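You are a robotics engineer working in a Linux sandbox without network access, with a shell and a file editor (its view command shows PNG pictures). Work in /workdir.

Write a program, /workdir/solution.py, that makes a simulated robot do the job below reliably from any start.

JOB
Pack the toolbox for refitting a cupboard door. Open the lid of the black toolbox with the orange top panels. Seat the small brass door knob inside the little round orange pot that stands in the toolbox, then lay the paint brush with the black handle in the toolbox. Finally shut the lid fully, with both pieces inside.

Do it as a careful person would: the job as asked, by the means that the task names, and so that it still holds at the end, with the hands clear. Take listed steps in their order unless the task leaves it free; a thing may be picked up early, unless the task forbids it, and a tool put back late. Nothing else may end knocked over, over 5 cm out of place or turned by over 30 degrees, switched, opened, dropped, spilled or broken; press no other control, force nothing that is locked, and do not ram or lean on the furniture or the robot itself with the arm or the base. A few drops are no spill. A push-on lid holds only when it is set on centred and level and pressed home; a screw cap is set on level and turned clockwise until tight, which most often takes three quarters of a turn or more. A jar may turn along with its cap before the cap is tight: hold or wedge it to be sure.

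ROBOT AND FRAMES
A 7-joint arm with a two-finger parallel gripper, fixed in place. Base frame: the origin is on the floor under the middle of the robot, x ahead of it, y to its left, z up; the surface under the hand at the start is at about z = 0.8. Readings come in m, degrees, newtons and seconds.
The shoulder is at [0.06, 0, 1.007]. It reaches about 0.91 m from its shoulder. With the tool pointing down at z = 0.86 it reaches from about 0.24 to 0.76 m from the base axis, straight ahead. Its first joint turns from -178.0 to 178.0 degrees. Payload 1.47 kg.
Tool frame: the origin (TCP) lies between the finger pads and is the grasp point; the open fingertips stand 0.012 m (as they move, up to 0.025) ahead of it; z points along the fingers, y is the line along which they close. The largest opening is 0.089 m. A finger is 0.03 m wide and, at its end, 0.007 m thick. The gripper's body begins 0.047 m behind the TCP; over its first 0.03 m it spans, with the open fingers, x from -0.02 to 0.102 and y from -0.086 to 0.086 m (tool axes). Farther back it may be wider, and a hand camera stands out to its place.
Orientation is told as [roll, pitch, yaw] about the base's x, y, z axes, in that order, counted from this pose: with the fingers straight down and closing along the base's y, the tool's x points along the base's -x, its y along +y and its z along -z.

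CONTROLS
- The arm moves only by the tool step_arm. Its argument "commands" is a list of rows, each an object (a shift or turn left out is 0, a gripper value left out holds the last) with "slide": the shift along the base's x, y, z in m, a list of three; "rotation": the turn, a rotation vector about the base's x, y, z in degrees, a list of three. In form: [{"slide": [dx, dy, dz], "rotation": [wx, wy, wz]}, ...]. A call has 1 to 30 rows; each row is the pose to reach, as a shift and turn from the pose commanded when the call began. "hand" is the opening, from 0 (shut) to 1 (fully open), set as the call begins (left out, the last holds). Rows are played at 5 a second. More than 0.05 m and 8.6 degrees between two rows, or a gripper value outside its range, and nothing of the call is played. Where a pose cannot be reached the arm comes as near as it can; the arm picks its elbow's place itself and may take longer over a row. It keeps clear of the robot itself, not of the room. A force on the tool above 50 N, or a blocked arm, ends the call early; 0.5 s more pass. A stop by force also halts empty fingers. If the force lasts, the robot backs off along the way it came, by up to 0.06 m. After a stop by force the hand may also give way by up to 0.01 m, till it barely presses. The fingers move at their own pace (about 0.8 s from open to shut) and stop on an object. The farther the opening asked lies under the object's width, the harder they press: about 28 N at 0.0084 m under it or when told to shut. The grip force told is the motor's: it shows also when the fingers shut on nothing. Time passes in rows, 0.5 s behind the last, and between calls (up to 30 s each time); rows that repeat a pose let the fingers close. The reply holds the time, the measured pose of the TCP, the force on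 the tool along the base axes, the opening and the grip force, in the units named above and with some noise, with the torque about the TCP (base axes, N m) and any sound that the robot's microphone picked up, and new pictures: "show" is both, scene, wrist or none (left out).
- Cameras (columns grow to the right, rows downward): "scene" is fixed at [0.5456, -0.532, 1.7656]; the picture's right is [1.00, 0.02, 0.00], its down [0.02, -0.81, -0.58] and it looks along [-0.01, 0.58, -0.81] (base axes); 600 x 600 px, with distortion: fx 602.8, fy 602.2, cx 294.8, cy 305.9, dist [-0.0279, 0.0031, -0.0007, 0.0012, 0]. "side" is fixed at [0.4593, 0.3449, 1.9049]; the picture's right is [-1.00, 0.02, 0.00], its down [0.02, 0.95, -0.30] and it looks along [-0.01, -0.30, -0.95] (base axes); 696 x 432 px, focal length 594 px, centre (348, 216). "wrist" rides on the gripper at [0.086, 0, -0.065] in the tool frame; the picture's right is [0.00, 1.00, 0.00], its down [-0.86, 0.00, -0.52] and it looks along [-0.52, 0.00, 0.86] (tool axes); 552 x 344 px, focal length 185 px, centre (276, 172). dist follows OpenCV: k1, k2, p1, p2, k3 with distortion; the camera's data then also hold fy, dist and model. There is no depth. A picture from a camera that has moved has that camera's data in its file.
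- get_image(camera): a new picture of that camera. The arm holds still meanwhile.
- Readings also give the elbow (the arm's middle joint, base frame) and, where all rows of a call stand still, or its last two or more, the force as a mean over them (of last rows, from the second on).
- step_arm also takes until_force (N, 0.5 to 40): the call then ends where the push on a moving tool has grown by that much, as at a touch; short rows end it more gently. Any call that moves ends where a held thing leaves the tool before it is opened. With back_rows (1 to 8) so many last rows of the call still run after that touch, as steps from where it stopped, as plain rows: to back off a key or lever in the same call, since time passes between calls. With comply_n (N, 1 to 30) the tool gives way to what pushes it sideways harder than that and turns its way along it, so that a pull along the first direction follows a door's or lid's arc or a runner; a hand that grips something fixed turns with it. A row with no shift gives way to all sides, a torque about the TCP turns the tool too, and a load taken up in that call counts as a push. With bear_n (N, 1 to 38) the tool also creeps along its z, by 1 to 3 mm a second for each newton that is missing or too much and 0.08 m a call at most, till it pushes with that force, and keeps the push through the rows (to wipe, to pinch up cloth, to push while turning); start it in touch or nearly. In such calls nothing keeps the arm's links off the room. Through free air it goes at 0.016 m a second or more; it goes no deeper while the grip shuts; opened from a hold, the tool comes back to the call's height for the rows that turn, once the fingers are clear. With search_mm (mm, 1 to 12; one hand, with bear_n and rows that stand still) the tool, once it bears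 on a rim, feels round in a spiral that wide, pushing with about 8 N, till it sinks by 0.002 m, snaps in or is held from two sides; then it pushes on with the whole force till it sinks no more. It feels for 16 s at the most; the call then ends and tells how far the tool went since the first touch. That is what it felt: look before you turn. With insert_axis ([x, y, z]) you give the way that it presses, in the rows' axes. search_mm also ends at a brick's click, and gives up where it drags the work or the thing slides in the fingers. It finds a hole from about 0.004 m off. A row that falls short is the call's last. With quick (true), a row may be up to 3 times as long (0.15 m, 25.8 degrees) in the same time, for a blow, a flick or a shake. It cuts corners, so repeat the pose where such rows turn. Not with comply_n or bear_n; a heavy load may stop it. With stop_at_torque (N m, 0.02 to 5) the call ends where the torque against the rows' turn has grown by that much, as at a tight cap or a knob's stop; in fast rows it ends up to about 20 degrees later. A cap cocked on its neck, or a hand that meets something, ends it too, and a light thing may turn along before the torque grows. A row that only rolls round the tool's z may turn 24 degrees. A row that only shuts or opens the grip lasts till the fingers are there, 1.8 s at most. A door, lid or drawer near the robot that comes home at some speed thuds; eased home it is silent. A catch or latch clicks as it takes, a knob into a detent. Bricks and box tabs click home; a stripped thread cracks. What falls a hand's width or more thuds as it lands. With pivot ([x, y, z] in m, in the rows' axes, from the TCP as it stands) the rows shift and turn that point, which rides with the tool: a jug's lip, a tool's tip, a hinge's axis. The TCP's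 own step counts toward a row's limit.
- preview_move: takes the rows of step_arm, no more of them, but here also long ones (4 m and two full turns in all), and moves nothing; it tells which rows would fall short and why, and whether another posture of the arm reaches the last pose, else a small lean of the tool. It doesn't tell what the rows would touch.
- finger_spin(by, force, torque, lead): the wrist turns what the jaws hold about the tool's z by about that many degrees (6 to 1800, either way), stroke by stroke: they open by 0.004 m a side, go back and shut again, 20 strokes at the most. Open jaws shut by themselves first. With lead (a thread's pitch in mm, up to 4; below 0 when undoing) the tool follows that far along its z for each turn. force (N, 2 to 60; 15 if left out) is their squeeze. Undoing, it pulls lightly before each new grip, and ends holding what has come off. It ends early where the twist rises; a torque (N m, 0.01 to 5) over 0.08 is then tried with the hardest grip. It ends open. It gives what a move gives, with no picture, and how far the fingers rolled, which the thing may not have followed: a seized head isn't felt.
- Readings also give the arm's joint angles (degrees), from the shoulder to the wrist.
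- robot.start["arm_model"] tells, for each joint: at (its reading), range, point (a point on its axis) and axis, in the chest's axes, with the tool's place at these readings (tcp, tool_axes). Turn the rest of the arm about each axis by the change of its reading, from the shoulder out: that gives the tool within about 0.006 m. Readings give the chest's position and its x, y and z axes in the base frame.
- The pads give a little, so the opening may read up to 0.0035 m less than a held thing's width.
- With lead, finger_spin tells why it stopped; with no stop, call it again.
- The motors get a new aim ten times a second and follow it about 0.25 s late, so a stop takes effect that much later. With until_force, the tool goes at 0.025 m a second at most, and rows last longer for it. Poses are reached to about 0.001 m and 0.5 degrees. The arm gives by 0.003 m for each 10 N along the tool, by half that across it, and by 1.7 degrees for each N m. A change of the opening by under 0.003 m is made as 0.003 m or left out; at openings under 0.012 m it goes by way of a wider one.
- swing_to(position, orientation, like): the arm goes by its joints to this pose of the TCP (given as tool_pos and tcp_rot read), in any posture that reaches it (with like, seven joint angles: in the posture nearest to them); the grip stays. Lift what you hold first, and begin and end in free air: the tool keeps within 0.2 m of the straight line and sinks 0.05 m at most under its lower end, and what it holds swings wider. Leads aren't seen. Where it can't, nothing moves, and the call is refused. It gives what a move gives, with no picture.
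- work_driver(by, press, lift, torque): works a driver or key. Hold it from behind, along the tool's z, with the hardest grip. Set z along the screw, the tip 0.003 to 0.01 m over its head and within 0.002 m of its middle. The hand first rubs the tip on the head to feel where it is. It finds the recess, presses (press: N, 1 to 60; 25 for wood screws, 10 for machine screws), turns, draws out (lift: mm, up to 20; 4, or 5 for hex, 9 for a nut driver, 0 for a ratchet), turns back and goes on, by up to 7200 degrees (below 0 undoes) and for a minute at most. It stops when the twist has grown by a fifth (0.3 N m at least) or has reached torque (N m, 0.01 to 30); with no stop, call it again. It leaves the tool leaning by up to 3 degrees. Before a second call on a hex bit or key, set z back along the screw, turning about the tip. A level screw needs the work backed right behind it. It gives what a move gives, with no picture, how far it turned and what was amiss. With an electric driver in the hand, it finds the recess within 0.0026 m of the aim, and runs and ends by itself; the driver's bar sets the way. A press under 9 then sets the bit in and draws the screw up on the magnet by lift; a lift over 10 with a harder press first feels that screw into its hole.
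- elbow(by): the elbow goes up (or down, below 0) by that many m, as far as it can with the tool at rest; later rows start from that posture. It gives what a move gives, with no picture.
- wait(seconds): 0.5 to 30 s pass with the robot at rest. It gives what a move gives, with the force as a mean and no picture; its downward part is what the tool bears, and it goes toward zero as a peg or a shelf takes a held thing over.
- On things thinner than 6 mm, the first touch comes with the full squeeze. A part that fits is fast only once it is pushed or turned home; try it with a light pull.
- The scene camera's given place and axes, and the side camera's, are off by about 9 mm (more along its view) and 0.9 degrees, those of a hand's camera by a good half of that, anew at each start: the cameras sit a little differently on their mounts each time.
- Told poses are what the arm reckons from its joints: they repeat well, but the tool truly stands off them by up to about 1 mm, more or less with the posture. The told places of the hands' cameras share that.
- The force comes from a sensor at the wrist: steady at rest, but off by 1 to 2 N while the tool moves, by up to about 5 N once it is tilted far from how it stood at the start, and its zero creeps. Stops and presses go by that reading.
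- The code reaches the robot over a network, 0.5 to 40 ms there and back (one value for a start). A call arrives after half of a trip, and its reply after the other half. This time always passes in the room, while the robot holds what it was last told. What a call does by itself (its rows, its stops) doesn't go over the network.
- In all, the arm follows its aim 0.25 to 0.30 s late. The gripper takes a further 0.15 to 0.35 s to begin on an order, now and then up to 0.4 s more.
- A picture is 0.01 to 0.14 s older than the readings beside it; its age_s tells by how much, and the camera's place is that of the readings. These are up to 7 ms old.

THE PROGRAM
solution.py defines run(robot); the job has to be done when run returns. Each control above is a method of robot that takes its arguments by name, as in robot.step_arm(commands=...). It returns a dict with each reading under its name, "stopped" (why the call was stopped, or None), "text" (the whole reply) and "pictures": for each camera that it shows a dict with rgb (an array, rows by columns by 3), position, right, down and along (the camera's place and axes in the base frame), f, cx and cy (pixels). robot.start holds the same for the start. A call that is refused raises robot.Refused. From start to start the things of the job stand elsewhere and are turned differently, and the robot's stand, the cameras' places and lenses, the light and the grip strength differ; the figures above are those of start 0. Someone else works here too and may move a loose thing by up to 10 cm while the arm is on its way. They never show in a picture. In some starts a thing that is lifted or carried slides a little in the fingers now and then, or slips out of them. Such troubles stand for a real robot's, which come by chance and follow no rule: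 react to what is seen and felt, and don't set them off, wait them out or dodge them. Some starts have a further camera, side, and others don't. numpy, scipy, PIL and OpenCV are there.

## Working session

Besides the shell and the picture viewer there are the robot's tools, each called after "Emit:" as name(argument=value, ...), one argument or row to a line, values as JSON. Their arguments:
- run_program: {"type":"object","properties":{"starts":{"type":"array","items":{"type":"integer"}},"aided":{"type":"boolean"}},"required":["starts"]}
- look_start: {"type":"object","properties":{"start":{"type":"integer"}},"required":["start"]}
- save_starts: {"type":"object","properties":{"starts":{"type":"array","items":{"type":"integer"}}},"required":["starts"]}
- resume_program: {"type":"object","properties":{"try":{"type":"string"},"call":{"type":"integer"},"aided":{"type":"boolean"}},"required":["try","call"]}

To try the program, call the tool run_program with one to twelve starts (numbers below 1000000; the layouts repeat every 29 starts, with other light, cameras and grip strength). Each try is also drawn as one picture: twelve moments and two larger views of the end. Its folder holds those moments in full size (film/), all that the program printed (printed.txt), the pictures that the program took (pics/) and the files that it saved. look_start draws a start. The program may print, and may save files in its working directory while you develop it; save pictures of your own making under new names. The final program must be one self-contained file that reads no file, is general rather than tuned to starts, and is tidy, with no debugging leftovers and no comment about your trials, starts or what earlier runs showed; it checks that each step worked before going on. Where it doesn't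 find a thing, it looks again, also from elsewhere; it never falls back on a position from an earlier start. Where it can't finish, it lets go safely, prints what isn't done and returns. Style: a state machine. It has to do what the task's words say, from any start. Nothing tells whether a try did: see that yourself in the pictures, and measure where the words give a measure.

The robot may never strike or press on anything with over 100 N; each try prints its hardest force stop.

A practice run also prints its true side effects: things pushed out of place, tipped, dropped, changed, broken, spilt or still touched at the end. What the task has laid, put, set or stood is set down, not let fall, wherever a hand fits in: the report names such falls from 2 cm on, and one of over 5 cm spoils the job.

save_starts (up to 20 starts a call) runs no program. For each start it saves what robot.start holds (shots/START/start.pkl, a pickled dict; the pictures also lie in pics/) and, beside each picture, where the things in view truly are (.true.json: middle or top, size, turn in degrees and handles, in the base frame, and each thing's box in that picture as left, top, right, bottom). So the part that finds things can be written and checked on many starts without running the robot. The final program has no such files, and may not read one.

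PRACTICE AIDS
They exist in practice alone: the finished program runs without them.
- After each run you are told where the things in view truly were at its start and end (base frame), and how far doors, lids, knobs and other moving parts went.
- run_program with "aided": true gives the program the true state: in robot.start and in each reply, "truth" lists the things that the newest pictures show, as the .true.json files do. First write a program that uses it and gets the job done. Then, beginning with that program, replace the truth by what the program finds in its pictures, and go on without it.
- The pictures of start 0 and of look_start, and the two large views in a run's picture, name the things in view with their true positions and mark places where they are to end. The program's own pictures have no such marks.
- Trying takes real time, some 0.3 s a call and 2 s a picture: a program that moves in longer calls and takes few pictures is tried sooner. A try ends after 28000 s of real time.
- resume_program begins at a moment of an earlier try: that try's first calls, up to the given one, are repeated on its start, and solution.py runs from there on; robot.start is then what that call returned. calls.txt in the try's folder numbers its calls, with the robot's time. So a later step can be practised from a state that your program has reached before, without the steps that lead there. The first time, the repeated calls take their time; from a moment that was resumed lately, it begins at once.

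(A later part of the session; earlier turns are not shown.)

```bash
cd /workdir/my; cat src/j_job.py
```

```text
# ---------------------------------------------------------------- the job

SURVEY_ARCS = ((0.33, 1.25, 20, (-90, 66), 7), (0.62, 1.2, 28, (79, -77), 7), (0.42, 1.17, -2, (-70, 70), 5))
MOST_VISITS = {"survey": 3, "shut_lid": 8, "return_box": 7, "stow": 12, "park": 8, "recover": 24}


class Job:
    """State machine for the job: each state is a method that returns the next one, and a setback leads to recover."""

    def __init__(self, robot):
        self.room = Room()
        self.arm = Arm(robot, self.room)
        self.knob, self.brush, self.pot = KnobPiece(parkings=4), BrushPiece(parkings=5), PotPiece(parkings=0)
        self.grey = self.bench = self.piece = self.grasp = self.way_out = self.slide = None
        self.inside, self.trails, self.visits = [], [], Counter()

    @property
    def box(self):
        return self.room.box

    def pending(self):
        return [piece for piece in (self.knob, self.brush) if not piece.stowed and not piece.abandoned]

    def loose(self):
        """The pieces that are known to lie about on the bench."""
        return [piece.thing for piece in (self.knob, self.brush) if piece.thing and not piece.stowed]

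    def run(self):
        state = self.survey
        while state != self.finish:
            name = state.__name__
            self.visits[name] += 1
            if self.visits[name] > MOST_VISITS.get(name, 60):
                print("%s: given up after too many attempts" % name)
                break
            log('STATE', state.__name__)
            try:
                state = state()
            except (Setback, self.arm.robot.Refused) as setback:
                print("%s: %s" % (name, setback))
                log('SETBACK', name, setback)
                state = self.recover
            except Stuck as reason:
                print("%s: %s" % (name, reason))
                break
        self.finish()

    def choose(self):
        """Picks the next state from how things stand."""
        if self.box.lid and not self.inside and not (self.grasp and self.piece is self.pot):
            return self.inspect
        if self.grasp:
            return self.stow if self.box.lid else self.park
        self.piece = next(iter(self.pending()), None)
        if not self.box.lid:
            return self.prepare if self.piece else self.return_box if self.trails else self.finish
        if self.piece is self.knob and not self.room.pot.upright:
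            return self.fetch_pot
        return self.fetch if self.piece else self.shut_lid

    def recover(self):
        """Gets the hand clear after a setback, feels what it still holds, and has the toolbox looked at again."""
        arm = self.arm
        if self.grasp and not arm.holds(self.piece.widths[0]):
            self.piece.near, self.piece.thing = arm.tcp * [1, 1, 0] + BENCH * UP, None
            self.grasp = arm.load = None
        self.back_out()
        self.inside = []
        if self.bench is None:
            return self.survey
        return self.choose if self.grasp or self.box.lid else self.locate_box

    def finish(self):
        """Lets go of whatever is still held, and tells what is not done."""
        arm = self.arm
        if self.grasp:
            arm.move(arm.place * [1, 1, 0] + (BENCH + 0.03) * UP, until_force=4)
            arm.set_opening(self.grasp.opening)
            arm.move(arm.place + 0.13 * UP, until_force=10)
        undone = ["%s is not packed" % piece.name for piece in (self.knob, self.brush) if not piece.stowed]
        undone += ["the lid is not shut"] * bool(self.box and self.box.lid)
        undone += ["the toolbox is not back in its place"] * bool(self.trails)
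        print("Not done: %s." % ", ".join(undone) if undone else "The toolbox is packed and shut.")

    # ------------------------------------------------------------ looking

    def survey(self):
        """Photographs the bench from three arcs above it, finds the toolbox and maps the other things."""
        arm, views = self.arm, []
        side, shift = (1 if arm.tcp[1] < 0 else -1), (0, 14, -14)[self.visits["survey"] - 1]
        for radius, height, pitch, span, count in SURVEY_ARCS:
            for azimuth in rad(np.linspace(*span, count) + shift)[::side]:
                place = SHOULDER * [1, 1, 0] + radius * level(azimuth) + height * UP
                _, q = postures(place[None], hand_frame(azimuth, rad(pitch))[None], (0,))
                if len(q):
                    arm.travel(q[np.abs(q[:, 6]).argmin()])
                    views.append(arm.photo())
        box = find_shut_box(views)
        if box is not None:
            box, arm.mount_error = fit_box(views, box, arm.mount_error)
        if box is None:
            raise Setback("the toolbox was not found")
        self.room.box = box
        close = self.look_at_lid(box)
        fitted, arm.mount_error = fit_box(views + close, box, arm.mount_error)
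        box = self.room.box = facing_right_way(views + close, fitted or box)
        self.grey = np.nanmedian(mosaic(views, box.on_lid(lid_samples()[1])[None])[0], 0)
        around, middle = past_the_box(views, box), np.array([0.3, 0, BENCH])
        self.knob.thing = spot_knob(around, middle, 0.9, self.grey)
        self.brush.thing = next(iter(brush_candidates(around, middle, 0.9, self.grey)), None)
        self.room.set_heights(map_heights(views, box, self.knob.thing, self.grey))
        self.bench = Bench(views, box, self.loose(), self.room.heights, self.grey)
        return self.choose

    def look_at_lid(self, box):
        return [self.arm.look(box.on_lid(HANDLE * [0, 0.8, 0.7]), 0.27, headings, box.lid_axes())
                for headings in ([90, -90, 60, -60, 120, -120], [35, -35, 145, -145, 0, 180])]

    def locate_box(self):
        """Measures where the toolbox stands and whether its lid is open or shut."""
        for lid in (self.box.lid, LID_OPEN - self.box.lid):
            views = self.look_at_lid(self.box.with_lid(lid))
            box = search_panels(views, self.box.with_lid(lid))
            box = box and fit_box(views, box, free_lid=True)[0]
            log('located', box and (box.pose() - self.box.pose(), np.degrees(box.lid)))
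            if box is not None:
                ajar, self.room.box = not lid and box.lid > rad(2), box.with_lid(lid)
                if not lid:
                    self.room.box = facing_right_way(views, self.box, 2.0)
                return self.open_lid if ajar else self.choose
        raise Setback("the toolbox does not show where it was")

    def inspect(self):
        """Looks into the open toolbox: where the pot and the other things lie, and which pieces are in."""
        box, room = self.box, self.room
        views = [self.arm.look(box.to_base([x, -0.01, FLOOR]), 0.3) for x in (-0.09, 0.09)]
        pot = find_pot(views, box, self.grey)
        if pot is None:
            views += [self.arm.look(box.to_base([x, -0.01, FLOOR]), 0.26, [90, -90], box.axes) for x in (0.14, -0.14)]
            pot = find_pot(views, box, self.grey)
        if pot is None:
            self.visits["pot missing"] += 1
            if self.visits["pot missing"] < 4:
                return self.locate_box
            print("the pot was not found")
            self.knob.abandoned = self.brush.abandoned = True
            return self.finish if self.grasp else self.shut_lid
        room.pot = pot.moved(box.to_local(pot.place), -box.yaw)
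        if not self.grasp:
            self.knob.stowed = pot.upright and knob_share(views, pot, self.grey) > 0.08
            self.brush.stowed = brush_in_box(views, box, self.grey)
        room.contents = find_contents(views, box, pot, self.grey)
        log('pot', room.pot.place, pot.upright, 'share', knob_share(views, pot, self.grey), 'brush', self.brush.stowed)
        self.inside = views
        return self.choose

    def search(self, piece):
        """Looks for a piece where it was last known, then ever farther off. Returns the view that shows it, or None."""
        near = piece.near if piece.thing is None else piece.thing.place
        likely = (distance_map(near, self.bench.depth > 0) < 0.3) & (np.abs(GRID_RADIUS - 0.6) < 0.35)
        spots = GRID[::24, ::24][likely[::24, ::24]]
        spots = spots[np.argsort(np.linalg.norm(spots - near, axis=1))]
        for spot in [near, *spots[:24]]:
            for centred in (0.035, 0.07):
                try:
                    view = self.arm.look(spot + 0.02 * UP, 0.28)
                except Setback:
                    break
                piece.thing = piece.find(view, spot, 0.2, self.box, self.grey)
                log('search', piece.name, spot, piece.thing and (piece.thing.place, getattr(piece.thing, 'heading', None)))
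                if piece.thing is None:
                    break
                if np.linalg.norm(piece.thing.place - spot) < centred:
                    return view
                spot = piece.thing.place
        piece.thing, piece.abandoned = None, True
        print("%s was not found" % piece.name)
        return None

    # ------------------------------------------------------------ making room to work

    def difficulty(self, box):
        """Cost of putting the harder piece in with the box standing so; infinite if any step is out of reach."""
        shut, opened = (self.room.with_box(box.with_lid(lid)) for lid in (0.0, LID_OPEN))
        picks = (piece.plan_pick(shut if piece.parkings_left else opened) for piece in self.pending())
        if not plan_swing(shut) or not all(picks):
            return np.inf
        return max(min([move.cost for move in piece.places(opened)] + [np.inf]) for piece in self.pending())

    def better_place(self):
        """A course that slides the box to where the work is easier, if it needs that and there is one."""
        best, least = None, self.difficulty(self.box)
        if least > 2.2:
            for course in slide_courses(self.box, self.bench.clearance(self.loose()), self.bench.depth):
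                cost = self.difficulty(Toolbox(*course[-1]))
                if cost < least - 0.3 and plan_drag(self.room, course, self.arm.q):
                    best, least = course, cost
                if least < 1.3:
                    break
        return best

    def prepare(self):
        """With the lid shut: decides whether the box or a piece has to be shifted before the lid is opened."""
        for piece in self.pending():
            if piece.thing is None:
                self.search(piece)
            elif self.visits["prepare"] > 12 or not piece.plan_pick(self.room.with_box(Toolbox(9.0, 9.0, 0.0))):
                if piece is self.knob and self.visits["rake"] < 4 and self.brush.thing and not self.brush.stowed:
                    return self.rake
                piece.abandoned = True
                print("%s is out of reach" % piece.name)
        if not self.pending():
            return self.choose
        self.slide = self.better_place()
        if self.slide is not None:
            return self.slide_box
        opened = self.room.with_box(self.box.with_lid(LID_OPEN))
        for self.piece in self.pending():
            direct = self.piece.plan_pick(opened, self.piece.places(opened))
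            log('direct', self.piece.name, direct and direct.cost)
            if self.piece.parkings_left and (direct is None or direct.cost > 4):
                grasp = self.piece.plan_pick(self.room)
                if grasp and self.parking(grasp):
                    return self.fetch
                self.piece.parkings_left = 0
                return self.prepare
        return self.open_lid

    def parking(self, grasp, uses=None):
        if not self.piece.parkings_left:
            return None
        others = [thing for thing in self.loose() if thing is not self.piece.thing]
        return self.piece.plan_parking(self.room, self.bench, self.bench.clearance(others), grasp, self.arm.q, uses)

    def slide_box(self):
        self.trails.append([self.box.pose()])
        self.drag(self.slide, self.trails[-1])
        return self.locate_box

    def return_box(self):
        """Slides the box back the way it came."""
        trail = np.array(self.trails[-1])
        trail[:, 2] += self.box.yaw + wrap(trail[-1, 2] - self.box.yaw) - trail[-1, 2]
        distances = np.linalg.norm((trail - self.box.pose()) * SLIDE_SCALE, axis=1)
        if distances[0] < 0.02:
            self.trails.pop()
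            return self.choose
        self.drag(np.vstack([self.box.pose(), trail[:max(distances.argmin(), 1)][::-1]]), [])
        return self.locate_box

    def drag(self, course, trail):
        """Leads the shut box along a course by its handle, and notes the poses reached in the trail.

        The box lags behind a turning hand; the handle then pries the fingers apart, which tells by how much.
        """
        arm = self.arm
        grip = self.take_handle(plan_drag(self.room, course, arm.q), with_twist(course))
        log('drag', len(course), course[0], course[-1])
        snug, lead, start_axes = arm.set_opening(0), 0.0, tool_axes(arm.reading)
        yaw = course[0, 2]
        try:
            for pose in course[1:]:
                for _ in range(4):
                    lead = lead if (pose[2] - yaw) * lead > 0 and abs(pose[2] - yaw) > rad(1) else 0.0
                    self.room.box = Toolbox(*pose)
                    place, axes = handle_pose(self.box, grip)
                    if not arm.move(place, turn(UP, lead) @ axes, until_force=18):
                        raise Setback("the toolbox does not slide freely")
                    lag = np.arcsin(np.clip((arm.opening - snug) / 0.03, 0, 0.6)) * np.sign(-arm.reading["ft_torque"][2])
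                    yaw = pose[2] + wrap(course[0, 2] + turn_about_up(tool_axes(arm.reading), start_axes) - lag - pose[2])
                    log('   ', np.degrees([pose[2], yaw, lead, lag]), arm.reading["ft_torque"])
                    lead += pose[2] - yaw
                    if abs(lead) > 2 * TWIST:
                        raise Setback("the toolbox does not turn")
                    if abs(pose[2] - yaw) < rad(3):
                        break
                trail.append(pose)
        finally:
            self.room.box = Toolbox(*self.box.pose()[:2], yaw)
            arm.move(arm.place, handle_pose(self.box, grip)[1])
            self.release_handle()

    # ------------------------------------------------------------ the lid

    def back_out(self):
        """Withdraws the hand from close work."""
        if self.way_out is not None and not self.arm.withdraw(self.way_out, 0.015 if self.grasp else 0.03):
            raise Stuck("the hand cannot be withdrawn")
        self.way_out = None

    def take_handle(self, plans, boxes):
        """Takes the handle in a way that lets the arm lead it through these poses of the toolbox; returns the grip."""
        arm = self.arm
        arm.set_opening(HANDLE_OPENING)
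        for grip, posture in plans[:6]:
            arm.travel(posture)
            log('grip', np.round(grip * [1000, 57.3, 57.3, 57.3, 57.3]), 'off', np.degrees(np.abs(arm.q - posture).max()).round())
            if can_follow(self.room, arm.q, handle_stations(boxes, grip[:, None])):
                break
        else:
            raise Setback("the arm cannot lead the handle all the way")
        self.way_out = arm.place
        if not lid_in_place(arm.photo(), self.box):
            raise Setback("the handle is not where it was")
        if not arm.move(*handle_pose(self.box, grip), until_force=10):
            raise Setback("the fingers met something short of the handle")
        if abs(arm.set_opening(0.011) - HANDLE_THICKNESS) > 0.004:
            arm.set_opening(HANDLE_OPENING)
            raise Setback("the fingers missed the handle")
        return grip

    def release_handle(self):
        self.arm.set_opening(HANDLE_OPENING)
        self.way_out = self.arm.place - STAND_OFF * self.arm.axes[:, 2]
        self.back_out()

    def swing_lid(self, goal):
        """Swings the lid by its handle, easing it home; if it is held up on the way, it is taken back."""
        arm, box = self.arm, self.box
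        angles = np.linspace(box.lid, goal, 21)
        grip = self.take_handle(plan_swing(self.room, arm.q), [box.with_lid(lid) for lid in angles])
        if not goal:
            angles = np.r_[angles[:-2], rad(np.linspace(8, -1, 21))]
        poses = [handle_pose(box.with_lid(lid), grip) for lid in angles]
        arrived = arm.follow(poses[1:], until_force=22)
        reached = np.argmin([np.linalg.norm(place - arm.tcp) for place, _ in poses])
        arrived = arrived or abs(angles[reached] - goal) < rad(4) and not arm.blocked
        if not arrived and arm.opening > HANDLE_THICKNESS - 0.004:
            arm.follow(poses[reached::-1], until_force=22)
        else:
            self.room.box = box.with_lid(LID_OPEN * (angles[reached] > rad(80)))
        self.release_handle()
        self.inside = []
        if not arrived:
            raise Setback("the lid did not swing freely")

    def open_lid(self):
        self.swing_lid(LID_OPEN)
        return self.choose if lid_in_place(self.arm.photo(), self.box) else self.locate_box

    def shut_lid(self):
        try:
            self.swing_lid(0.0)
        except Setback as setback:
            print("shut_lid: %s" % setback)
            self.back_out()
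        return self.locate_box

    # ------------------------------------------------------------ the pieces

    def fetch(self):
        """Takes the next piece. If the open lid is in the way of that, it is shut again to make room."""
        arm, piece = self.arm, self.piece
        places = piece.places(self.room) if self.box.lid else None
        if self.box.lid and not places:
            return self.shut_lid
        piece.fetches += 1
        piece.abandoned = piece.fetches > 9
        view = None if piece.abandoned else self.search(piece)
        if view is None:
            return self.choose
        room = self.room
        if piece is self.knob and piece.thing.place[2] < FLOOR and piece.crowded(room, 0.05):
            room = room.with_toll(outline_toll(view, beyond_outline(view, piece.thing, self.grey), room.heights))
        move = piece.plan_pick(room, places, arm.q)
        if move is None:
            piece.abandoned = piece.thing.place[2] > BENCH
            return self.shut_lid if self.box.lid and not piece.abandoned else self.choose
        self.take(move, self.approach(move, view))
        return self.choose

    def rake(self):
        """Sweeps a knob that lies beyond reach nearer with the brush, which is first laid afresh if it lies awkwardly."""
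        arm, knob, brush, self.piece = self.arm, self.knob, self.brush, self.brush
        strokes = brush.strokes(self.room, self.bench, knob.thing)
        view = self.search(brush) if strokes else None
        pick = view and (brush.plan_pick(self.room, strokes, arm.q) or brush.plan_pick(self.room, None, arm.q))
        if not pick:
            return self.choose
        self.take(pick, self.approach(pick, view))
        stroke = next((move for move in strokes if (move.grip, move.pitch) == (pick.grip, pick.pitch)), None)
        if stroke is None:
            return self.park(strokes)
        log('rake', knob.thing.place, stroke.place, stroke.sweep, stroke.cost)
        arm.travel(stroke.posture)
        self.check_hold()
        knob.near, knob.thing, self.way_out = knob.thing.place + 0.7 * stroke.sweep, None, stroke.above
        arm.move(stroke.place - 0.008 * UP, stroke.axes, step=0.005, until_force=2.5)
        if arm.tcp[2] < stroke.place[2] + 0.02:
            arm.move(arm.place + 0.017 * UP)
            arm.move(arm.place + stroke.sweep, until_force=8)
            arm.move(arm.place - 0.3 * stroke.sweep)
        self.back_out()
        self.check_hold()
        return self.park

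    def fetch_pot(self):
        """Takes the pot if it lies on its side, after a look at each end to tell its mouth from its base."""
        arm, box, room = self.arm, self.box, self.room
        piece = self.piece = self.pot
        ends = [room.pot.moved(box.to_base(room.pot.place), box.yaw + spin) for spin in (0, np.pi)]
        slopes = [turn(level(end.heading + np.pi / 2), rad(30)) for end in ends]
        views = self.inside + [arm.look(ends[0].place + 0.04 * UP, 0.22, surface=slope) for slope in slopes]
        piece.thing = max(ends, key=lambda end: sum(hollowness(view, end) for view in into_the_box(views, box)))
        log('hollow', [[hollowness(view, end) for view in into_the_box(views, box)] for end in ends], np.degrees(piece.thing.heading - box.yaw))
        piece.fetches += 1
        move = piece.plan_pick(room, piece.places(room), arm.q)
        if move is None or piece.fetches > 4:
            print("the pot cannot be stood up")
            self.knob.abandoned = True
        else:
            arm.travel(move.posture)
            arm.set_opening(move.opening)
            self.take(move)
        return self.choose

    def approach(self, move, view):
        """Brings the hand above the piece and compares it with the earlier view; tells how far off it lies."""
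        arm, piece = self.arm, self.piece
        arm.travel(move.posture)
        arm.set_opening(move.opening)
        shift = piece.recheck(view, arm.photo(), self.box, self.grey)
        log('pick', piece.name, move.place, 'pitch/roll', np.degrees([move.pitch, np.arcsin(move.axes[2, 1])]), 'cost %.1f' % move.cost, getattr(move, 'grip', ''), shift)
        if shift is None and np.linalg.norm(piece.thing.place - piece.doubted) > 0.008:
            piece.doubted = piece.thing.place
            raise Setback("%s is not where it was" % piece.name)
        return 0 if shift is None else shift

    def take(self, move, shift=0):
        """Reaches down, shuts the fingers on the piece and lifts it."""
        arm, piece = self.arm, self.piece
        balls, move.thing, self.way_out = piece.thing.balls(), piece.thing, move.above
        move.load = np.column_stack([(balls[:, :3] - move.place) @ move.axes, balls[:, 3]])
        down = arm.move(move.place + shift, move.axes, until_force=6) or arm.tcp[2] < move.place[2] + 0.008
        if not down or not piece.widths[0] < arm.set_opening(0) < piece.widths[1]:
            arm.set_opening(move.opening)
            piece.failed.append(move)
            raise Setback("the fingers did not get hold of %s" % piece.name)
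        self.grasp, arm.load = move, move.load
        self.back_out()
        self.check_hold()

    def check_hold(self):
        if not self.arm.holds(self.piece.widths[0]):
            raise Setback("%s slipped out of the fingers" % self.piece.name)

    def set_down(self, move, must_touch=False):
        """Lowers the held piece, feeling for a touch, and lets go if it has got as low as it should."""
        arm, piece = self.arm, self.piece
        self.way_out = move.above
        if arm.move(move.place + 0.035 * UP, move.axes, until_force=8):
            arm.move(move.place - (0.009 if must_touch else 0.003) * UP, step=0.003, until_force=4)
        self.check_hold()
        log('short of place', arm.tcp - move.place)
        if arm.tcp[2] > move.place[2] + piece.slack or must_touch and not arm.stopped:
            piece.failed.append(move)
            raise Setback("%s did not come down where it should" % piece.name)
        arm.set_opening(arm.opening + 0.006)
        self.grasp = arm.load = None
        self.back_out()

    def stow(self):
        """Seats the knob in the pot, or puts the brush or the pot on the floor of the box."""
        arm, piece = self.arm, self.piece
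        moves = piece.untried(piece.places(self.room, self.grasp, arm.q))
        if not moves or piece is self.knob and not piece.thing.upright and self.parking(self.grasp):
            return self.park
        arm.travel(moves[0].posture)
        self.check_hold()
        pot = find_pot([arm.photo()], self.box, self.grey) if piece is self.knob else None
        shift = np.zeros(3) if pot is None else self.box.to_local(pot.place) - self.room.pot.place
        if np.linalg.norm(shift) > 0.008 and pot.upright:
            self.room.pot.place = self.room.pot.place + 0.7 * shift
            return self.stow
        log('stow', pot and shift, piece.name, getattr(moves[0], 'bed', ''), np.degrees(np.arcsin(moves[0].axes[2, :2])), 'cost %.1f' % moves[0].cost)
        self.set_down(moves[0])
        piece.near, piece.thing, self.inside = moves[0].place * [1, 1, 0] + FLOOR * UP, None, []
        return self.choose

    def park(self, uses=None):
        """Puts the held piece down where it will be easier to take."""
        piece = self.piece
        move = self.parking(self.grasp, uses) or self.grasp
        log('park', piece.name, move.place, move.cost)
        self.arm.travel(move.posture)
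        self.check_hold()
        self.set_down(move, must_touch=True)
        piece.thing, piece.parkings_left = move.thing, max(piece.parkings_left - 1, 0)
        return self.choose


def run(robot):
    Job(robot).run()
```

```bash
cd /workdir/my; cp final_v6.py /workdir/solution.py; cat lg.sh; cat src/x_dev.py; grep -n "REFUSED\|Refused\|refus" -r /workdir/runs/03[2-5]*/log.txt | cut -c1-330 | head -20; grep -n "#20[0-9]\|#21[0-5]" /workdir/runs/035_start458/log.txt | cut -c1-400
```

```text
#!/bin/sh
for d in "$@"; do echo "== $d"; grep -vE "photo|^    |^  #" $d/log.txt | sed 's/array//g; s/np.float64//g; s/^STATE /> /' | cut -c1-150 | tr -s ' ' | awk '/^> /{printf "%s ", $2":"; next}{print}'; echo; grep -E "heard|REFUSED|left the tool|above 50|blocked" $d/log.txt | cut -c1-160; done


import pickle, faulthandler, time, traceback
HOME=[]; J=[]; LOG=[]; SHOTS=[]; TRUTH=[]; NOW=['']
np.set_printoptions(precision=3,suppress=True,linewidth=200)
def log(*a):
    if a[0]=='STATE':
        NOW[0]=a[1]
        if a[1]=='choose':
            if not HOME: HOME.append(J[0].box.pose())
            return
    s=' '.join(str(x) for x in a); LOG.append(s); open('log.txt','a').write(s+'\n')
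class Spy:
    def __init__(s,r): s.r=r; s.start=r.start; s.Refused=r.Refused; s.n=0; s.last=r.start
    def __getattr__(s,name):
        f=getattr(s.r,name)
        def g(**k):
            s.n+=1
            try: o=f(**k)
            except s.r.Refused as e: log('  #%d %s REFUSED %s'%(s.n,name,str(e)[:150])); raise
            if name=='get_image':
                p=dict(o['pictures']['wrist']); p['rgb']=cv2.imencode('.png',np.asarray(p['rgb']))[1]
                SHOTS.append((NOW[0],p,{x:s.last[x] for x in ('tool_pos','tcp_rot','width','joint angles')},o.get('truth'))); log('  #%d photo %d'%(s.n,len(SHOTS)-1))
            else:
                s.last=o; heard=[l for l in o['text'].split('\n') if 'heard' in l]
                if name!='swing_to' or o['stopped'] or heard:
                    log('  #%d t%.0f %s'%(s.n,o['t'],name),len(k.get('commands',[])),{a:round(b,3) for a,b in k.items() if isinstance(b,(int,float))},np.array(o['tool_pos']),'w%.4f'%o['width'],'F',np.round(o['wrist_force'],1),o['stopped'] or '',*heard)
            return o
        return g
_run=run
def run(robot):
    faulthandler.dump_traceback_later(2400,exit=True); t0=time.time(); spy=Spy(robot); J.clear(); HOME.clear(); SHOTS.clear()
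    init=Job.__init__
    def keep(self,r): J.append(self); init(self,r)
    Job.__init__=keep
    try: _run(spy)
    except Exception: print(traceback.format_exc()[-700:])
    Job.__init__=init
    j=J[0]
    pickle.dump(dict(shots=SHOTS,mount=j.arm.mount_error,box=None if j.box is None else j.box.pose(),home=HOME[0] if HOME else None,heights=j.room.heights,grey=j.grey,bench=None if j.bench is None else j.bench.__dict__),open('data.pkl','wb'))
    print('%.0f s real, %.0f sim'%(time.time()-t0,spy.last['t']))
    faulthandler.cancel_dump_traceback_later()
/workdir/runs/032_start298/log.txt:41:  #68 swing_to REFUSED it found no way there; nothing moved
/workdir/runs/032_start306/log.txt:110:  #143 swing_to REFUSED it found no way there; nothing moved
/workdir/runs/032_start309/log.txt:91:  #115 swing_to REFUSED it found no way there; nothing moved
/workdir/runs/032_start309/log.txt:210:  #233 swing_to REFUSED it found no way there; nothing moved
/workdir/runs/035_start437/log.txt:51:  #78 swing_to REFUSED it found no way there; nothing moved
/workdir/runs/035_start442/log.txt:53:  #85 swing_to REFUSED it found no way there; nothing moved
/workdir/runs/035_start442/log.txt:55:  #87 swing_to REFUSED it found no way there; nothing moved
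/workdir/runs/035_start442/log.txt:79:  #116 swing_to REFUSED it found no way there; nothing moved
/workdir/runs/035_start442/log.txt:81:  #118 swing_to REFUSED it found no way there; nothing moved
/workdir/runs/035_start446/log.txt:141:  #160 swing_to REFUSED it found no way there; nothing moved
/workdir/runs/035_start446/log.txt:143:  #162 swing_to REFUSED it found no way there; nothing moved
/workdir/runs/035_start451/log.txt:93:  #123 swing_to REFUSED it found no way there; nothing moved
/workdir/runs/035_start453/log.txt:156:  #175 swing_to REFUSED it found no way there; nothing moved
/workdir/runs/035_start454/log.txt:255:  #265 swing_to REFUSED it found no way there; nothing moved
/workdir/runs/035_start458/log.txt:198:  #207 swing_to REFUSED it found no way there; nothing moved
/workdir/runs/035_start458/log.txt:200:  #209 swing_to REFUSED it found no way there; nothing moved
189:  #202 t350 step_arm 1 {'hand': 0.674} [ 0.693 -0.108  0.919] w0.0596 F [ 0.4 -0.7 -0.5] 
190:  #203 photo 48
192:  #204 t354 step_arm 4 {'until_force': 6} [ 0.714 -0.096  0.831] w0.0596 F [ 0.7 -0.5 -0.2] 
193:  #205 t356 step_arm 1 {'hand': 0.0} [ 0.714 -0.096  0.831] w0.0320 F [ 0.8 -0.4  0. ] 
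194:  #206 t358 step_arm 7 {} [ 0.693 -0.108  0.919] w0.0320 F [ 0.6 -0.7 -0.8] 
198:  #207 swing_to REFUSED it found no way there; nothing moved
199:  #208 t364 step_arm 16 {} [ 0.821 -0.067  1.079] w0.0320 F [ 1.1 -0.1 -1.4] 
200:  #209 swing_to REFUSED it found no way there; nothing moved
201:  #210 t367 step_arm 11 {} [ 0.845 -0.156  1.184] w0.0320 F [-5.4 -8.7 25.3] stopped in row 6: the arm was blocked (forearm on something outside); the commanded pose is now the measured one
204:  #211 t368 wait 0 {'seconds': 0.8} [ 0.848 -0.138  1.149] w0.0320 F [-1.3  2.5 -0.7] the arm was blocked (forearm on something outside); the commanded pose is now the measured one
206:  #212 t372 swing_to 0 {} [ 0.841 -0.103  1.17 ] w0.0320 F [-1.   0.1  5.4] the arm was blocked (forearm on something outside); the commanded pose is now the measured one
209:  #213 t373 wait 0 {'seconds': 0.8} [ 0.842 -0.101  1.167] w0.0320 F [ 0.2 -0.2  5.8] the arm was blocked (forearm on something outside); the commanded pose is now the measured one
```

```bash
cd /workdir/my; ./lg.sh /workdir/runs/035_start437 | cut -c1-260 | head -90
```

```text
== /workdir/runs/035_start437
survey: BIN ((0.8920000195503235, 0.2719999849796295), (0.10399998724460602, 0.1599999964237213), 90.0)
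prepare: direct the knob 0.8510324335970959
direct the brush 0.0
open_lid: grip [ 0. 0. 15. 0. 0.] off 2.0
inspect: pot [0.116 0.039 0.806] False share 0.0 brush False
fetch_pot: hollow [[(0.14231024513465163), (0.0), (0.224940347841909), (-0.0)], [(0.0), (0.0), (0.0), (0.0)]] -108.66684743978053
stow: stow None the pot [-14.243 -44. ] cost 1.6
short of place [ 0.001 -0. 0. ]
inspect: pot [0.113 0.04 0.806] True share 2.7473873e-20 brush False
fetch: search the knob [0.741 0.474 0.8 ] (([0.745, 0.471, 0.8 ]), None)
pick the knob [0.736 0.462 0.842] pitch/roll [42. 0.] cost 0.9 [-0.002 0. 0. ]
HOOK none
stow: SETBACK stow the arm was stopped on its way: the held thing left the tool; the commanded pose is now the measured one
recover: inspect: SETBACK inspect the arm was stopped on its way: the held thing left the tool; the commanded pose is now the measured one
recover: inspect: pot [0.115 0.039 0.806] True share 0.0 brush False
fetch: search the knob [0.783 0.263 0.8 ] None
search the knob [0.844 0.244 0.8 ] (([0.894, 0.396, 0.8 ]), (0.05235987755982989))
search the knob [0.894 0.396 0.8 ] (([0.893, 0.396, 0.8 ]), (0.05235987755982989))
shut_lid: locate_box: located (([ 0.001, -0.001, -0.008]), (105.71093275303602))
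fetch: search the knob [0.893 0.396 0.8 ] (([0.893, 0.396, 0.8 ]), (0.05235987755982989))
shut_lid: locate_box: located (([ 0.005, -0.004, -0.006]), (105.56923228376809))
fetch: search the knob [0.893 0.396 0.8 ] (([0.893, 0.395, 0.8 ]), (0.10471975511965978))
shut_lid: grip [ 0. 0. 0. 25. 20.] off 1.0
locate_box: located (([ 0. , -0.002, 0.008]), (0.09440469680453954))
prepare: direct the knob None
fetch: search the knob [0.893 0.395 0.8 ] (([0.893, 0.396, 0.8 ]), (0.0))
pick the knob [0.848 0.391 0.834] pitch/roll [64. 24.] cost 8.9 [-0.001 -0.001 0. ]
SETBACK fetch the fingers did not get hold of the knob
recover: locate_box: located (([-0., 0., -0.]), (0.06649782694635885))
prepare: direct the knob None
fetch: search the knob [0.893 0.396 0.8 ] (([0.893, 0.395, 0.8 ]), (0.05235987755982989))
pick the knob [0.849 0.388 0.834] pitch/roll [64. 24.] cost 8.8 [ 0. -0.001 0. ]
SETBACK fetch the fingers did not get hold of the knob
recover: locate_box: located (([ 0., 0., -0.]), (0.08478358915632822))
prepare: direct the knob None
fetch: search the knob [0.893 0.395 0.8 ] (([0.892, 0.395, 0.8 ]), (0.05235987755982989))
pick the knob [0.856 0.39 0.834] pitch/roll [64. 24.] cost 8.7 [0.002 0. 0. ]
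SETBACK fetch the fingers did not get hold of the knob
recover: locate_box: located (([ 0., -0., 0.]), (0.07901348057087518))
prepare: direct the knob None
fetch: search the knob [0.892 0.395 0.8 ] (([0.902, 0.398, 0.8 ]), (5.811946409141117))
prepare: rake: prepare: rake: prepare: rake: prepare: rake: prepare: direct the brush 0.039600264572272115
open_lid: grip [ 0. 0. 0. 25. 20.] off 3.0
inspect: pot [0.112 0.041 0.806] True share 1.8413932e-19 brush False
fetch: search the brush [0.459 0.345 0.8 ] (([0.459, 0.347, 0.8 ]), None)
pick the brush [0.498 0.348 0.828] pitch/roll [-10. 0.] cost 0.1 1 [0. 0. 0.]
stow: stow None the brush [-10. 0.] cost 0.1
short of place [ 0. -0. 0.002]
inspect: pot [0.115 0.04 0.806] True share 1.4843043e-19 brush True
shut_lid: grip [ 0. 0. 0. 25. 20.] off 0.0
locate_box: located (([-0., 0., 0.]), (0.173147058375325))

  #78 swing_to REFUSED it found no way there; nothing moved
  #103 t167 swing_to 0 {} [0.783 0.263 1.13 ] w0.0000 F [-0.4 -0.1 -0.5] the held thing left the tool; the commanded pose is now the measured one heard: thud
SETBACK stow the arm was stopped on its way: the held thing left the tool; the commanded pose is now the measured one
  #105 t169 swing_to 0 {} [0.783 0.263 1.13 ] w0.0000 F [-0.5 -0.1 -0.5] the held thing left the tool; the commanded pose is now the measured one
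SETBACK inspect the arm was stopped on its way: the held thing left the tool; the commanded pose is now the measured one
  #123 t194 swing_to 0 {} [0.609 0.202 0.992] w0.0263 F [-0.2 -0.8 -0.7] the arm was blocked (forearm on something outside); the commanded pose is now the measu
  #135 t209 swing_to 0 {} [0.596 0.168 0.976] w0.0263 F [-0.1 -1.2  0.1] the arm was blocked (forearm on something outside); the commanded pose is now the measu
```

```bash
cd /workdir/runs; ls 035_start458; sed -n 200,216p 035_start458/calls.txt | cut -c1-420; echo; sed -n 118,138p 035_start437/calls.txt | cut -c1-330
```

```text
calls.txt
data.pkl
film
film.png
log.txt
pics
printed.txt
solution.py
200 347.0 s swing_to
201 348.9 s swing_to
202 350.2 s step_arm
203 350.2 s get_image
204 354.5 s step_arm
205 356.4 s step_arm
206 358.4 s step_arm
207 364.5 s step_arm
208 367.1 s step_arm
209 367.7 s wait
210 372.1 s swing_to
211 373.0 s wait
212 377.0 s swing_to
213 379.3 s swing_to
214 381.9 s swing_to
215 381.9 s get_image
216 383.9 s swing_to

118 188.8 s swing_to
119 188.8 s get_image
120 191.1 s step_arm
121 192.9 s swing_to
122 194.4 s swing_to
123 196.4 s swing_to
124 197.9 s step_arm
125 198.0 s get_image
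126 199.4 s swing_to
127 199.4 s get_image
128 201.2 s swing_to
129 202.9 s swing_to
130 202.9 s get_image
131 204.9 s step_arm
132 206.4 s swing_to
133 207.9 s swing_to
134 209.3 s swing_to
135 211.2 s swing_to
136 212.7 s step_arm
137 212.8 s get_image
138 214.2 s swing_to
```

```bash
cd /workdir/my; cat rp.py; cat sh.py; cat cs.py; cat t74.py; cat hook3.py
```

```text
# offline replay of a clean run from its pics
import json, glob, time, pickle, sys, os
import sol
from sol import *
sol.log=lambda *a:None
np.set_printoptions(precision=3,suppress=True,linewidth=200)
CAM=np.column_stack([[0,1,0],[-np.cos(CAMERA_LEAN),0,-np.sin(CAMERA_LEAN)],[-np.sin(CAMERA_LEAN),0,np.cos(CAMERA_LEAN)]])
def nums(run): return [int(os.path.basename(f)[:3]) for f in sorted(glob.glob('/workdir/runs/%s/pics/*_wrist.png'%run))][1:]
def view(run,n,mount=None,width=0.0888):
    f='/workdir/runs/%s/pics/%03d_wrist'%(run,n); p=json.load(open(f+'.json')); p['rgb']=cv2.imread(f+'.png')[...,::-1]
    u,_,v=np.linalg.svd(np.column_stack([p[k] for k in ('right','down','along')])@CAM.T); axes=u@v
    r=dict(width=width,tool_pos=np.array(p['position'])-axes@CAMERA_PLACE,tcp_rot=Rotation.from_matrix(axes@HAND_DOWN).as_euler('xyz',degrees=True))
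    V=View(p,r); V.reading=r; V.tool=axes
    if mount is not None: V.mount(mount)
    return V
def survey(run):
    cache='/tmp/sv_%s.pkl'%run
    if os.path.exists(cache): return pickle.load(open(cache,'rb'))
    N=nums(run); views=[view(run,n) for n in N[:19]]; close=[view(run,n) for n in N[19:21]]
    box=find_shut_box(views); box,m=fit_box(views,box,np.zeros(6))
    for v in close: v.mount(m)
    box,m=fit_box(views+close,box,m); box=facing_right_way(views+close,box)
    grey=np.nanmedian(mosaic(views, box.on_lid(lid_samples()[1])[None])[0], 0)
    around, middle = past_the_box(views, box), np.array([0.3, 0, BENCH])
    knob=spot_knob(around,middle,.9,grey); brush=next(iter(brush_candidates(around,middle,.9,grey)),None)
    H=map_heights(views,box,knob,grey); bench=Bench(views,box,[t for t in (knob,brush) if t],H,grey)
    S=dict(box=box,mount=m,grey=grey,knob=knob,brush=brush,heights=H,bench=bench); pickle.dump(S,open(cache,'wb')); return S
def overlay(V,H,centre,z=0.05,reach=.14,knob=None,extra=()):
    P=patch(centre*[1,1,0]+(BENCH+z)*UP,reach,reach/250); im=V.sample(P)[0].clip(0,255).astype('u1').copy()
    h=H[cell_of(P)]; e=(h>LOW_THINGS); im[e]=(0.6*im[e]+0.4*np.array([255,0,0])).astype('u1')
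    px=lambda p:tuple(np.rint((p-P[0,0])[:2]/(reach/250)).astype(int))
    if knob is not None:
        for p in knob.points(): cv2.circle(im,px(p),1,(0,255,255),-1)
    for p,r in extra: cv2.circle(im,px(p),int(r/(reach/250)),(255,255,0),1)
    return im[::-1,:,::-1]
from dat import *
# sh.py dir idx... : show shots
d=glob.glob('/workdir/runs/*'+sys.argv[1])[-1]; V,D=load2(d); I=[int(a) for a in sys.argv[2:]]
for i in I: print(i,V[i].state,[(t['name'],np.round(t['centre'],3).tolist(),{k:v for k,v in t.items() if k in('size','turn','tilt')}) for t in V[i].truth or [] if 'knob' in t['name']])
save([V[i].rgb for i in I],2)
import sys, cv2, numpy as np
d='/workdir/runs/'+sys.argv[1]+'/pics/'; ims=[]
for n in sys.argv[2:]:
    im=cv2.imread(d+'%03d_wrist.png'%int(n)); cv2.putText(im,n,(5,20),0,.7,(0,255,255),2); ims.append(im)
while len(ims)%3: ims.append(ims[0]*0)
cv2.imwrite('v.png',np.vstack([np.hstack(ims[i:i+3]) for i in range(0,len(ims),3)]))
from rp import *
def job(S,box=None):
    class R: start={'joint angles':[-20,10,0,70,0,60,0],'width':.089,'tool_pos':[.4,0,1.2],'tcp_rot':[0,0,0]}
    J=Job(R); J.room.box,J.knob.thing,J.brush.thing,J.bench,J.grey=box or S['box'],S['knob'],S['brush'],S['bench'],S['grey']; J.room.set_heights(S['heights']); return J
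def show(J,V,k):
    J.knob.thing=k; J.piece=J.knob; t=time.time(); mask=beyond_outline(V,k,J.grey); toll=outline_toll(V,mask,J.room.heights)
    m=J.knob.plan_pick(J.room.with_toll(toll),None,J.arm.q)
    if m is None: print('none'); return overlay(V,J.room.heights*0,k.place,z=.04,knob=k,reach=.1)
    print('cost %.1f toll %.1f pitch %.0f roll %.0f'%(m.cost,toll(m.place[None],m.axes[None],m.opening,pick_lift(BENCH,m.axes[None]))[0],np.degrees(m.pitch),np.degrees(np.arcsin(m.axes[2,1]))),'%.1fs'%(time.time()-t), len(J.knob.attitudes(m)))
    B=hand_balls(m.opening)[-8:]
    return overlay(V,J.room.heights*0,k.place,z=.04,knob=k,reach=.1,extra=[(m.place+m.axes@b[:3],b[3]) for b in B])
if __name__=='__main__':
    run='034_start429'; S=survey(run); J=job(S); ims=[]
    for a in (143,164,185,204,223):
        V=view(run,a,S['mount']); ims.append(show(J,V,find_knob(V,S['knob'].place,.2,S['box'],S['grey'])))
    V=view(run,143,S['mount']); ims.append(show(J,V,Round(KNOB,[.765,-.23,.8],.5)))
    cv2.imwrite('v.png',np.vstack([np.hstack(ims[:3]),np.hstack(ims[3:])]))

DROPPED=[]; BIN=[]
_map=map_heights
def map_heights(views,box,knob,grey):
    c=np.nan_to_num(mosaic(views,GRID+0.04*UP)/grey); g=ndimage.binary_opening((c[...,1]>1.25*c[...,0])&(c[...,1]>1.15*c[...,2]),np.ones((3,3)))
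    L,n=ndimage.label(g); P=GRID[L==1+np.argmax(np.bincount(L.ravel())[1:])]
    BIN[:]=[cv2.minAreaRect(P[:,:2].astype('f4'))]; log('BIN',BIN[0])
    return _map(views,box,knob,grey)
_check=Job.check_hold
def check_hold(self):
    _check(self)
    if self.piece is self.knob and self not in DROPPED and self.way_out is None:
        DROPPED.append(self); arm=self.arm; rng=np.random.default_rng(int(abs(arm.mount_error[3])*1e7))
        (cx,cy),(a,b),ang=BIN[0]; R=turn(UP,rad(ang)); inside=rng.random()<MODE
        for _ in range(30):
            side=rng.integers(4); half=np.array([a,b])/2+CELL/2; loc=rng.uniform(-1,1,2)*(half-0.03 if inside else half)
            if not inside: loc[side%2]=(half[side%2]+0.019)*(1 if side<2 else -1)
            spot=np.array([cx,cy,BENCH])+R@np.r_[loc,0]
            axes=turn(UP,rad(np.arange(0,360,20)))@arm.axes@turn([0,1,0],rad(rng.choice([-25,-14,14,25])))
            place=spot+0.062*UP-apply(axes,self.grasp.load[0,:3])
            if np.hypot(spot[0]-.06,spot[1])>.84 or self.box.footprint_distance(spot)<.04 or read_map(self.bench.depth,spot[None])[0]<.05: continue
            M=reaches(self.room,place,axes,0.045,0.08*UP,np.zeros(len(axes)),arm.q)
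            if M: break
        else: log('HOOK none'); return
        log('HOOK drop','inside' if inside else 'outside',spot); print('HOOK','inside' if inside else 'outside')
        arm.travel(M[0].posture); arm.move(M[0].place,M[0].axes,until_force=5); self.way_out=M[0].above; arm.set_opening(0.045); arm.move(M[0].above); arm.set_opening(0)
        _check(self)
Job.check_hold=check_hold
MODE=0.35
```

```bash
cd /workdir/my; cat dat.py; sed -n 75,100p /workdir/runs/035_start437/log.txt | cut -c1-260; cat /workdir/runs/035_start437/printed.txt | head -30; ls /workdir/runs/035_start437/film; cat armov.py
```

```text
import pickle,glob,time,sys
from sol import *
np.set_printoptions(precision=4,suppress=True,linewidth=170)
def load(d):
    V,T=pickle.load(open(d+'/data.pkl','rb')); return [View(p,{k:np.array(v) if k!='width' else v for k,v in r.items()}) for p,r in V],T
DIRS=sorted(glob.glob('/workdir/runs/015_*'))
def save(ims,cols,name='v.png'):
    H=max(i.shape[0] for i in ims);W=max(i.shape[1] for i in ims)
    ims=[np.pad(np.nan_to_num(i).clip(0,255).astype('u1'),((0,H-i.shape[0]+2),(0,W-i.shape[1]+2),(0,0))) for i in ims]
    while len(ims)%cols: ims.append(ims[0]*0)
    cv2.imwrite('/workdir/my/'+name,np.vstack([np.hstack(ims[i:i+cols]) for i in range(0,len(ims),cols)])[...,::-1])
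def load2(d):
    D=pickle.load(open(d+'/data.pkl','rb')); V=[]
    for st,p,r,t in D['shots']:
        p=dict(p); p['rgb']=cv2.imdecode(p['rgb'],1); v=View(p,{k:np.array(x) if k!='width' else x for k,x in r.items()}); v.mount(D['mount']); v.state=st; v.reading=r; v.truth=t; V.append(v)
    return V,D
def truths(V):
    T={}
    for v in V:
        for t in v.truth or []:
            T.setdefault(t['name'],[])
            if not any(np.linalg.norm(np.subtract(u['centre'],t['centre']))<.02 for u in T[t['name']]): T[t['name']].append(t)
    return T
def runs(n): return sorted(glob.glob('/workdir/runs/%03d_*'%n))
STATE stow
  #103 t167 swing_to 0 {} [0.783 0.263 1.13 ] w0.0000 F [-0.4 -0.1 -0.5] the held thing left the tool; the commanded pose is now the measured one heard: thud
SETBACK stow the arm was stopped on its way: the held thing left the tool; the commanded pose is now the measured one
STATE recover
  #104 t168 wait 0 {'seconds': 0.8} [0.783 0.263 1.13 ] w0.0000 F [-0.5 -0.2 -0.4] 
STATE inspect
  #105 t169 swing_to 0 {} [0.783 0.263 1.13 ] w0.0000 F [-0.5 -0.1 -0.5] the held thing left the tool; the commanded pose is now the measured one
SETBACK inspect the arm was stopped on its way: the held thing left the tool; the commanded pose is now the measured one
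STATE recover
STATE inspect
  #108 t175 step_arm 1 {'hand': 1.0} [ 0.485 -0.159  1.02 ] w0.0889 F [0.  0.3 0.1] 
  #109 photo 31
  #111 photo 32
pot [0.115 0.039 0.806] True share 0.0 brush False
STATE fetch
  #115 photo 33
search the knob [0.783 0.263 0.8  ] None
  #118 photo 34
search the knob [0.844 0.244 0.8  ] (array([0.894, 0.396, 0.8  ]), np.float64(0.05235987755982989))
  #120 photo 35
search the knob [0.894 0.396 0.8  ] (array([0.893, 0.396, 0.8  ]), np.float64(0.05235987755982989))
STATE shut_lid
  #121 t191 step_arm 1 {'hand': 0.303} [0.76  0.31  1.056] w0.0263 F [-0.3  0.  -0.5] 
  #123 t194 swing_to 0 {} [0.609 0.202 0.992] w0.0263 F [-0.2 -0.8 -0.7] the arm was blocked (forearm on something outside); the commanded pose is now the measured one
STATE locate_box
  #125 t198 step_arm 1 {'hand': 1.0} [0.522 0.266 1.068] w0.0889 F [-0.1 -1.1  0.1] 
stow: the arm was stopped on its way: the held thing left the tool; the commanded pose is now the measured one
inspect: the arm was stopped on its way: the held thing left the tool; the commanded pose is now the measured one
shut_lid: the arm was stopped on its way: the arm was blocked (forearm on something outside); the commanded pose is now the measured one
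shut_lid: the arm was stopped on its way: the arm was blocked (forearm on something outside); the commanded pose is now the measured one
fetch: the fingers did not get hold of the knob
fetch: the fingers did not get hold of the knob
fetch: the fingers did not get hold of the knob
the knob is out of reach
Not done: the knob is not packed.
910 s real, 514 sim
00_0s.png
01_24s.png
02_42s.png
03_87s.png
04_113s.png
05_146s.png
06_173s.png
07_220s.png
08_286s.png
09_359s.png
10_429s.png
11_514s.png
from lib import *
# link, x,y,z, r
SP=[(0,0,0,-.05,.065),(0,0,0,0,.065),
(1,0,.06,0,.06),(1,0,.06,.07,.058),(1,0,.02,.13,.055),(1,0,0,.19,.052),
(2,0,0,-.06,.052),(2,.0525,0,0,.054),
(3,0,-.07,0,.054),(3,-.04,-.07,.045,.052),(3,-.0775,-.045,.085,.052),(3,-.0775,0,.1,.05),(3,-.0775,0,.15,.048),(3,-.0775,0,.19,.046),
(4,0,-.01,-.125,.04),(4,0,-.04,-.09,.034),(4,0,-.055,-.05,.036),(4,0,-.045,0,.048),
(5,0,0,0,.048),(5,0,.035,0,.05),(5,-.04,.01,0,.048),(5,-.076,0,0,.046),(5,-.035,.015,.035,.046),(5,-.076,0,.05,.042),(5,-.076,0,.09,.042)]
if __name__=='__main__':
    S=pickle.load(open('../runs/009_start17/data.pkl','rb'))
    L=[s for s in S if s['cam']!='wrist']; ims=[]
    for s in [L[i] for i in (5,7,9,6,8,10)]:
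        c=s['pic']; im=c['rgb'][...,::-1].copy(); P,F,t,R=kin.fk(np.radians(s['q']))
        for l,x,y,z,r in SP:
            p=P[l]+F[l]@[x,y,z]; uv=project(c,p); d=(p-c['position'])@c['along']
            if d>0.1: cv2.circle(im,tuple(int(v) for v in uv),int(r*c['f']/d),[(0,0,255),(0,160,0),(255,0,0),(0,140,255),(255,0,255),(160,160,0)][l],1)
        ims.append(cv2.resize(im,(int(im.shape[1]*432/im.shape[0]),432)))
    cv2.imwrite('v.png',np.vstack([np.hstack([ims[i],ims[i+3]]) for i in range(3)]))
```

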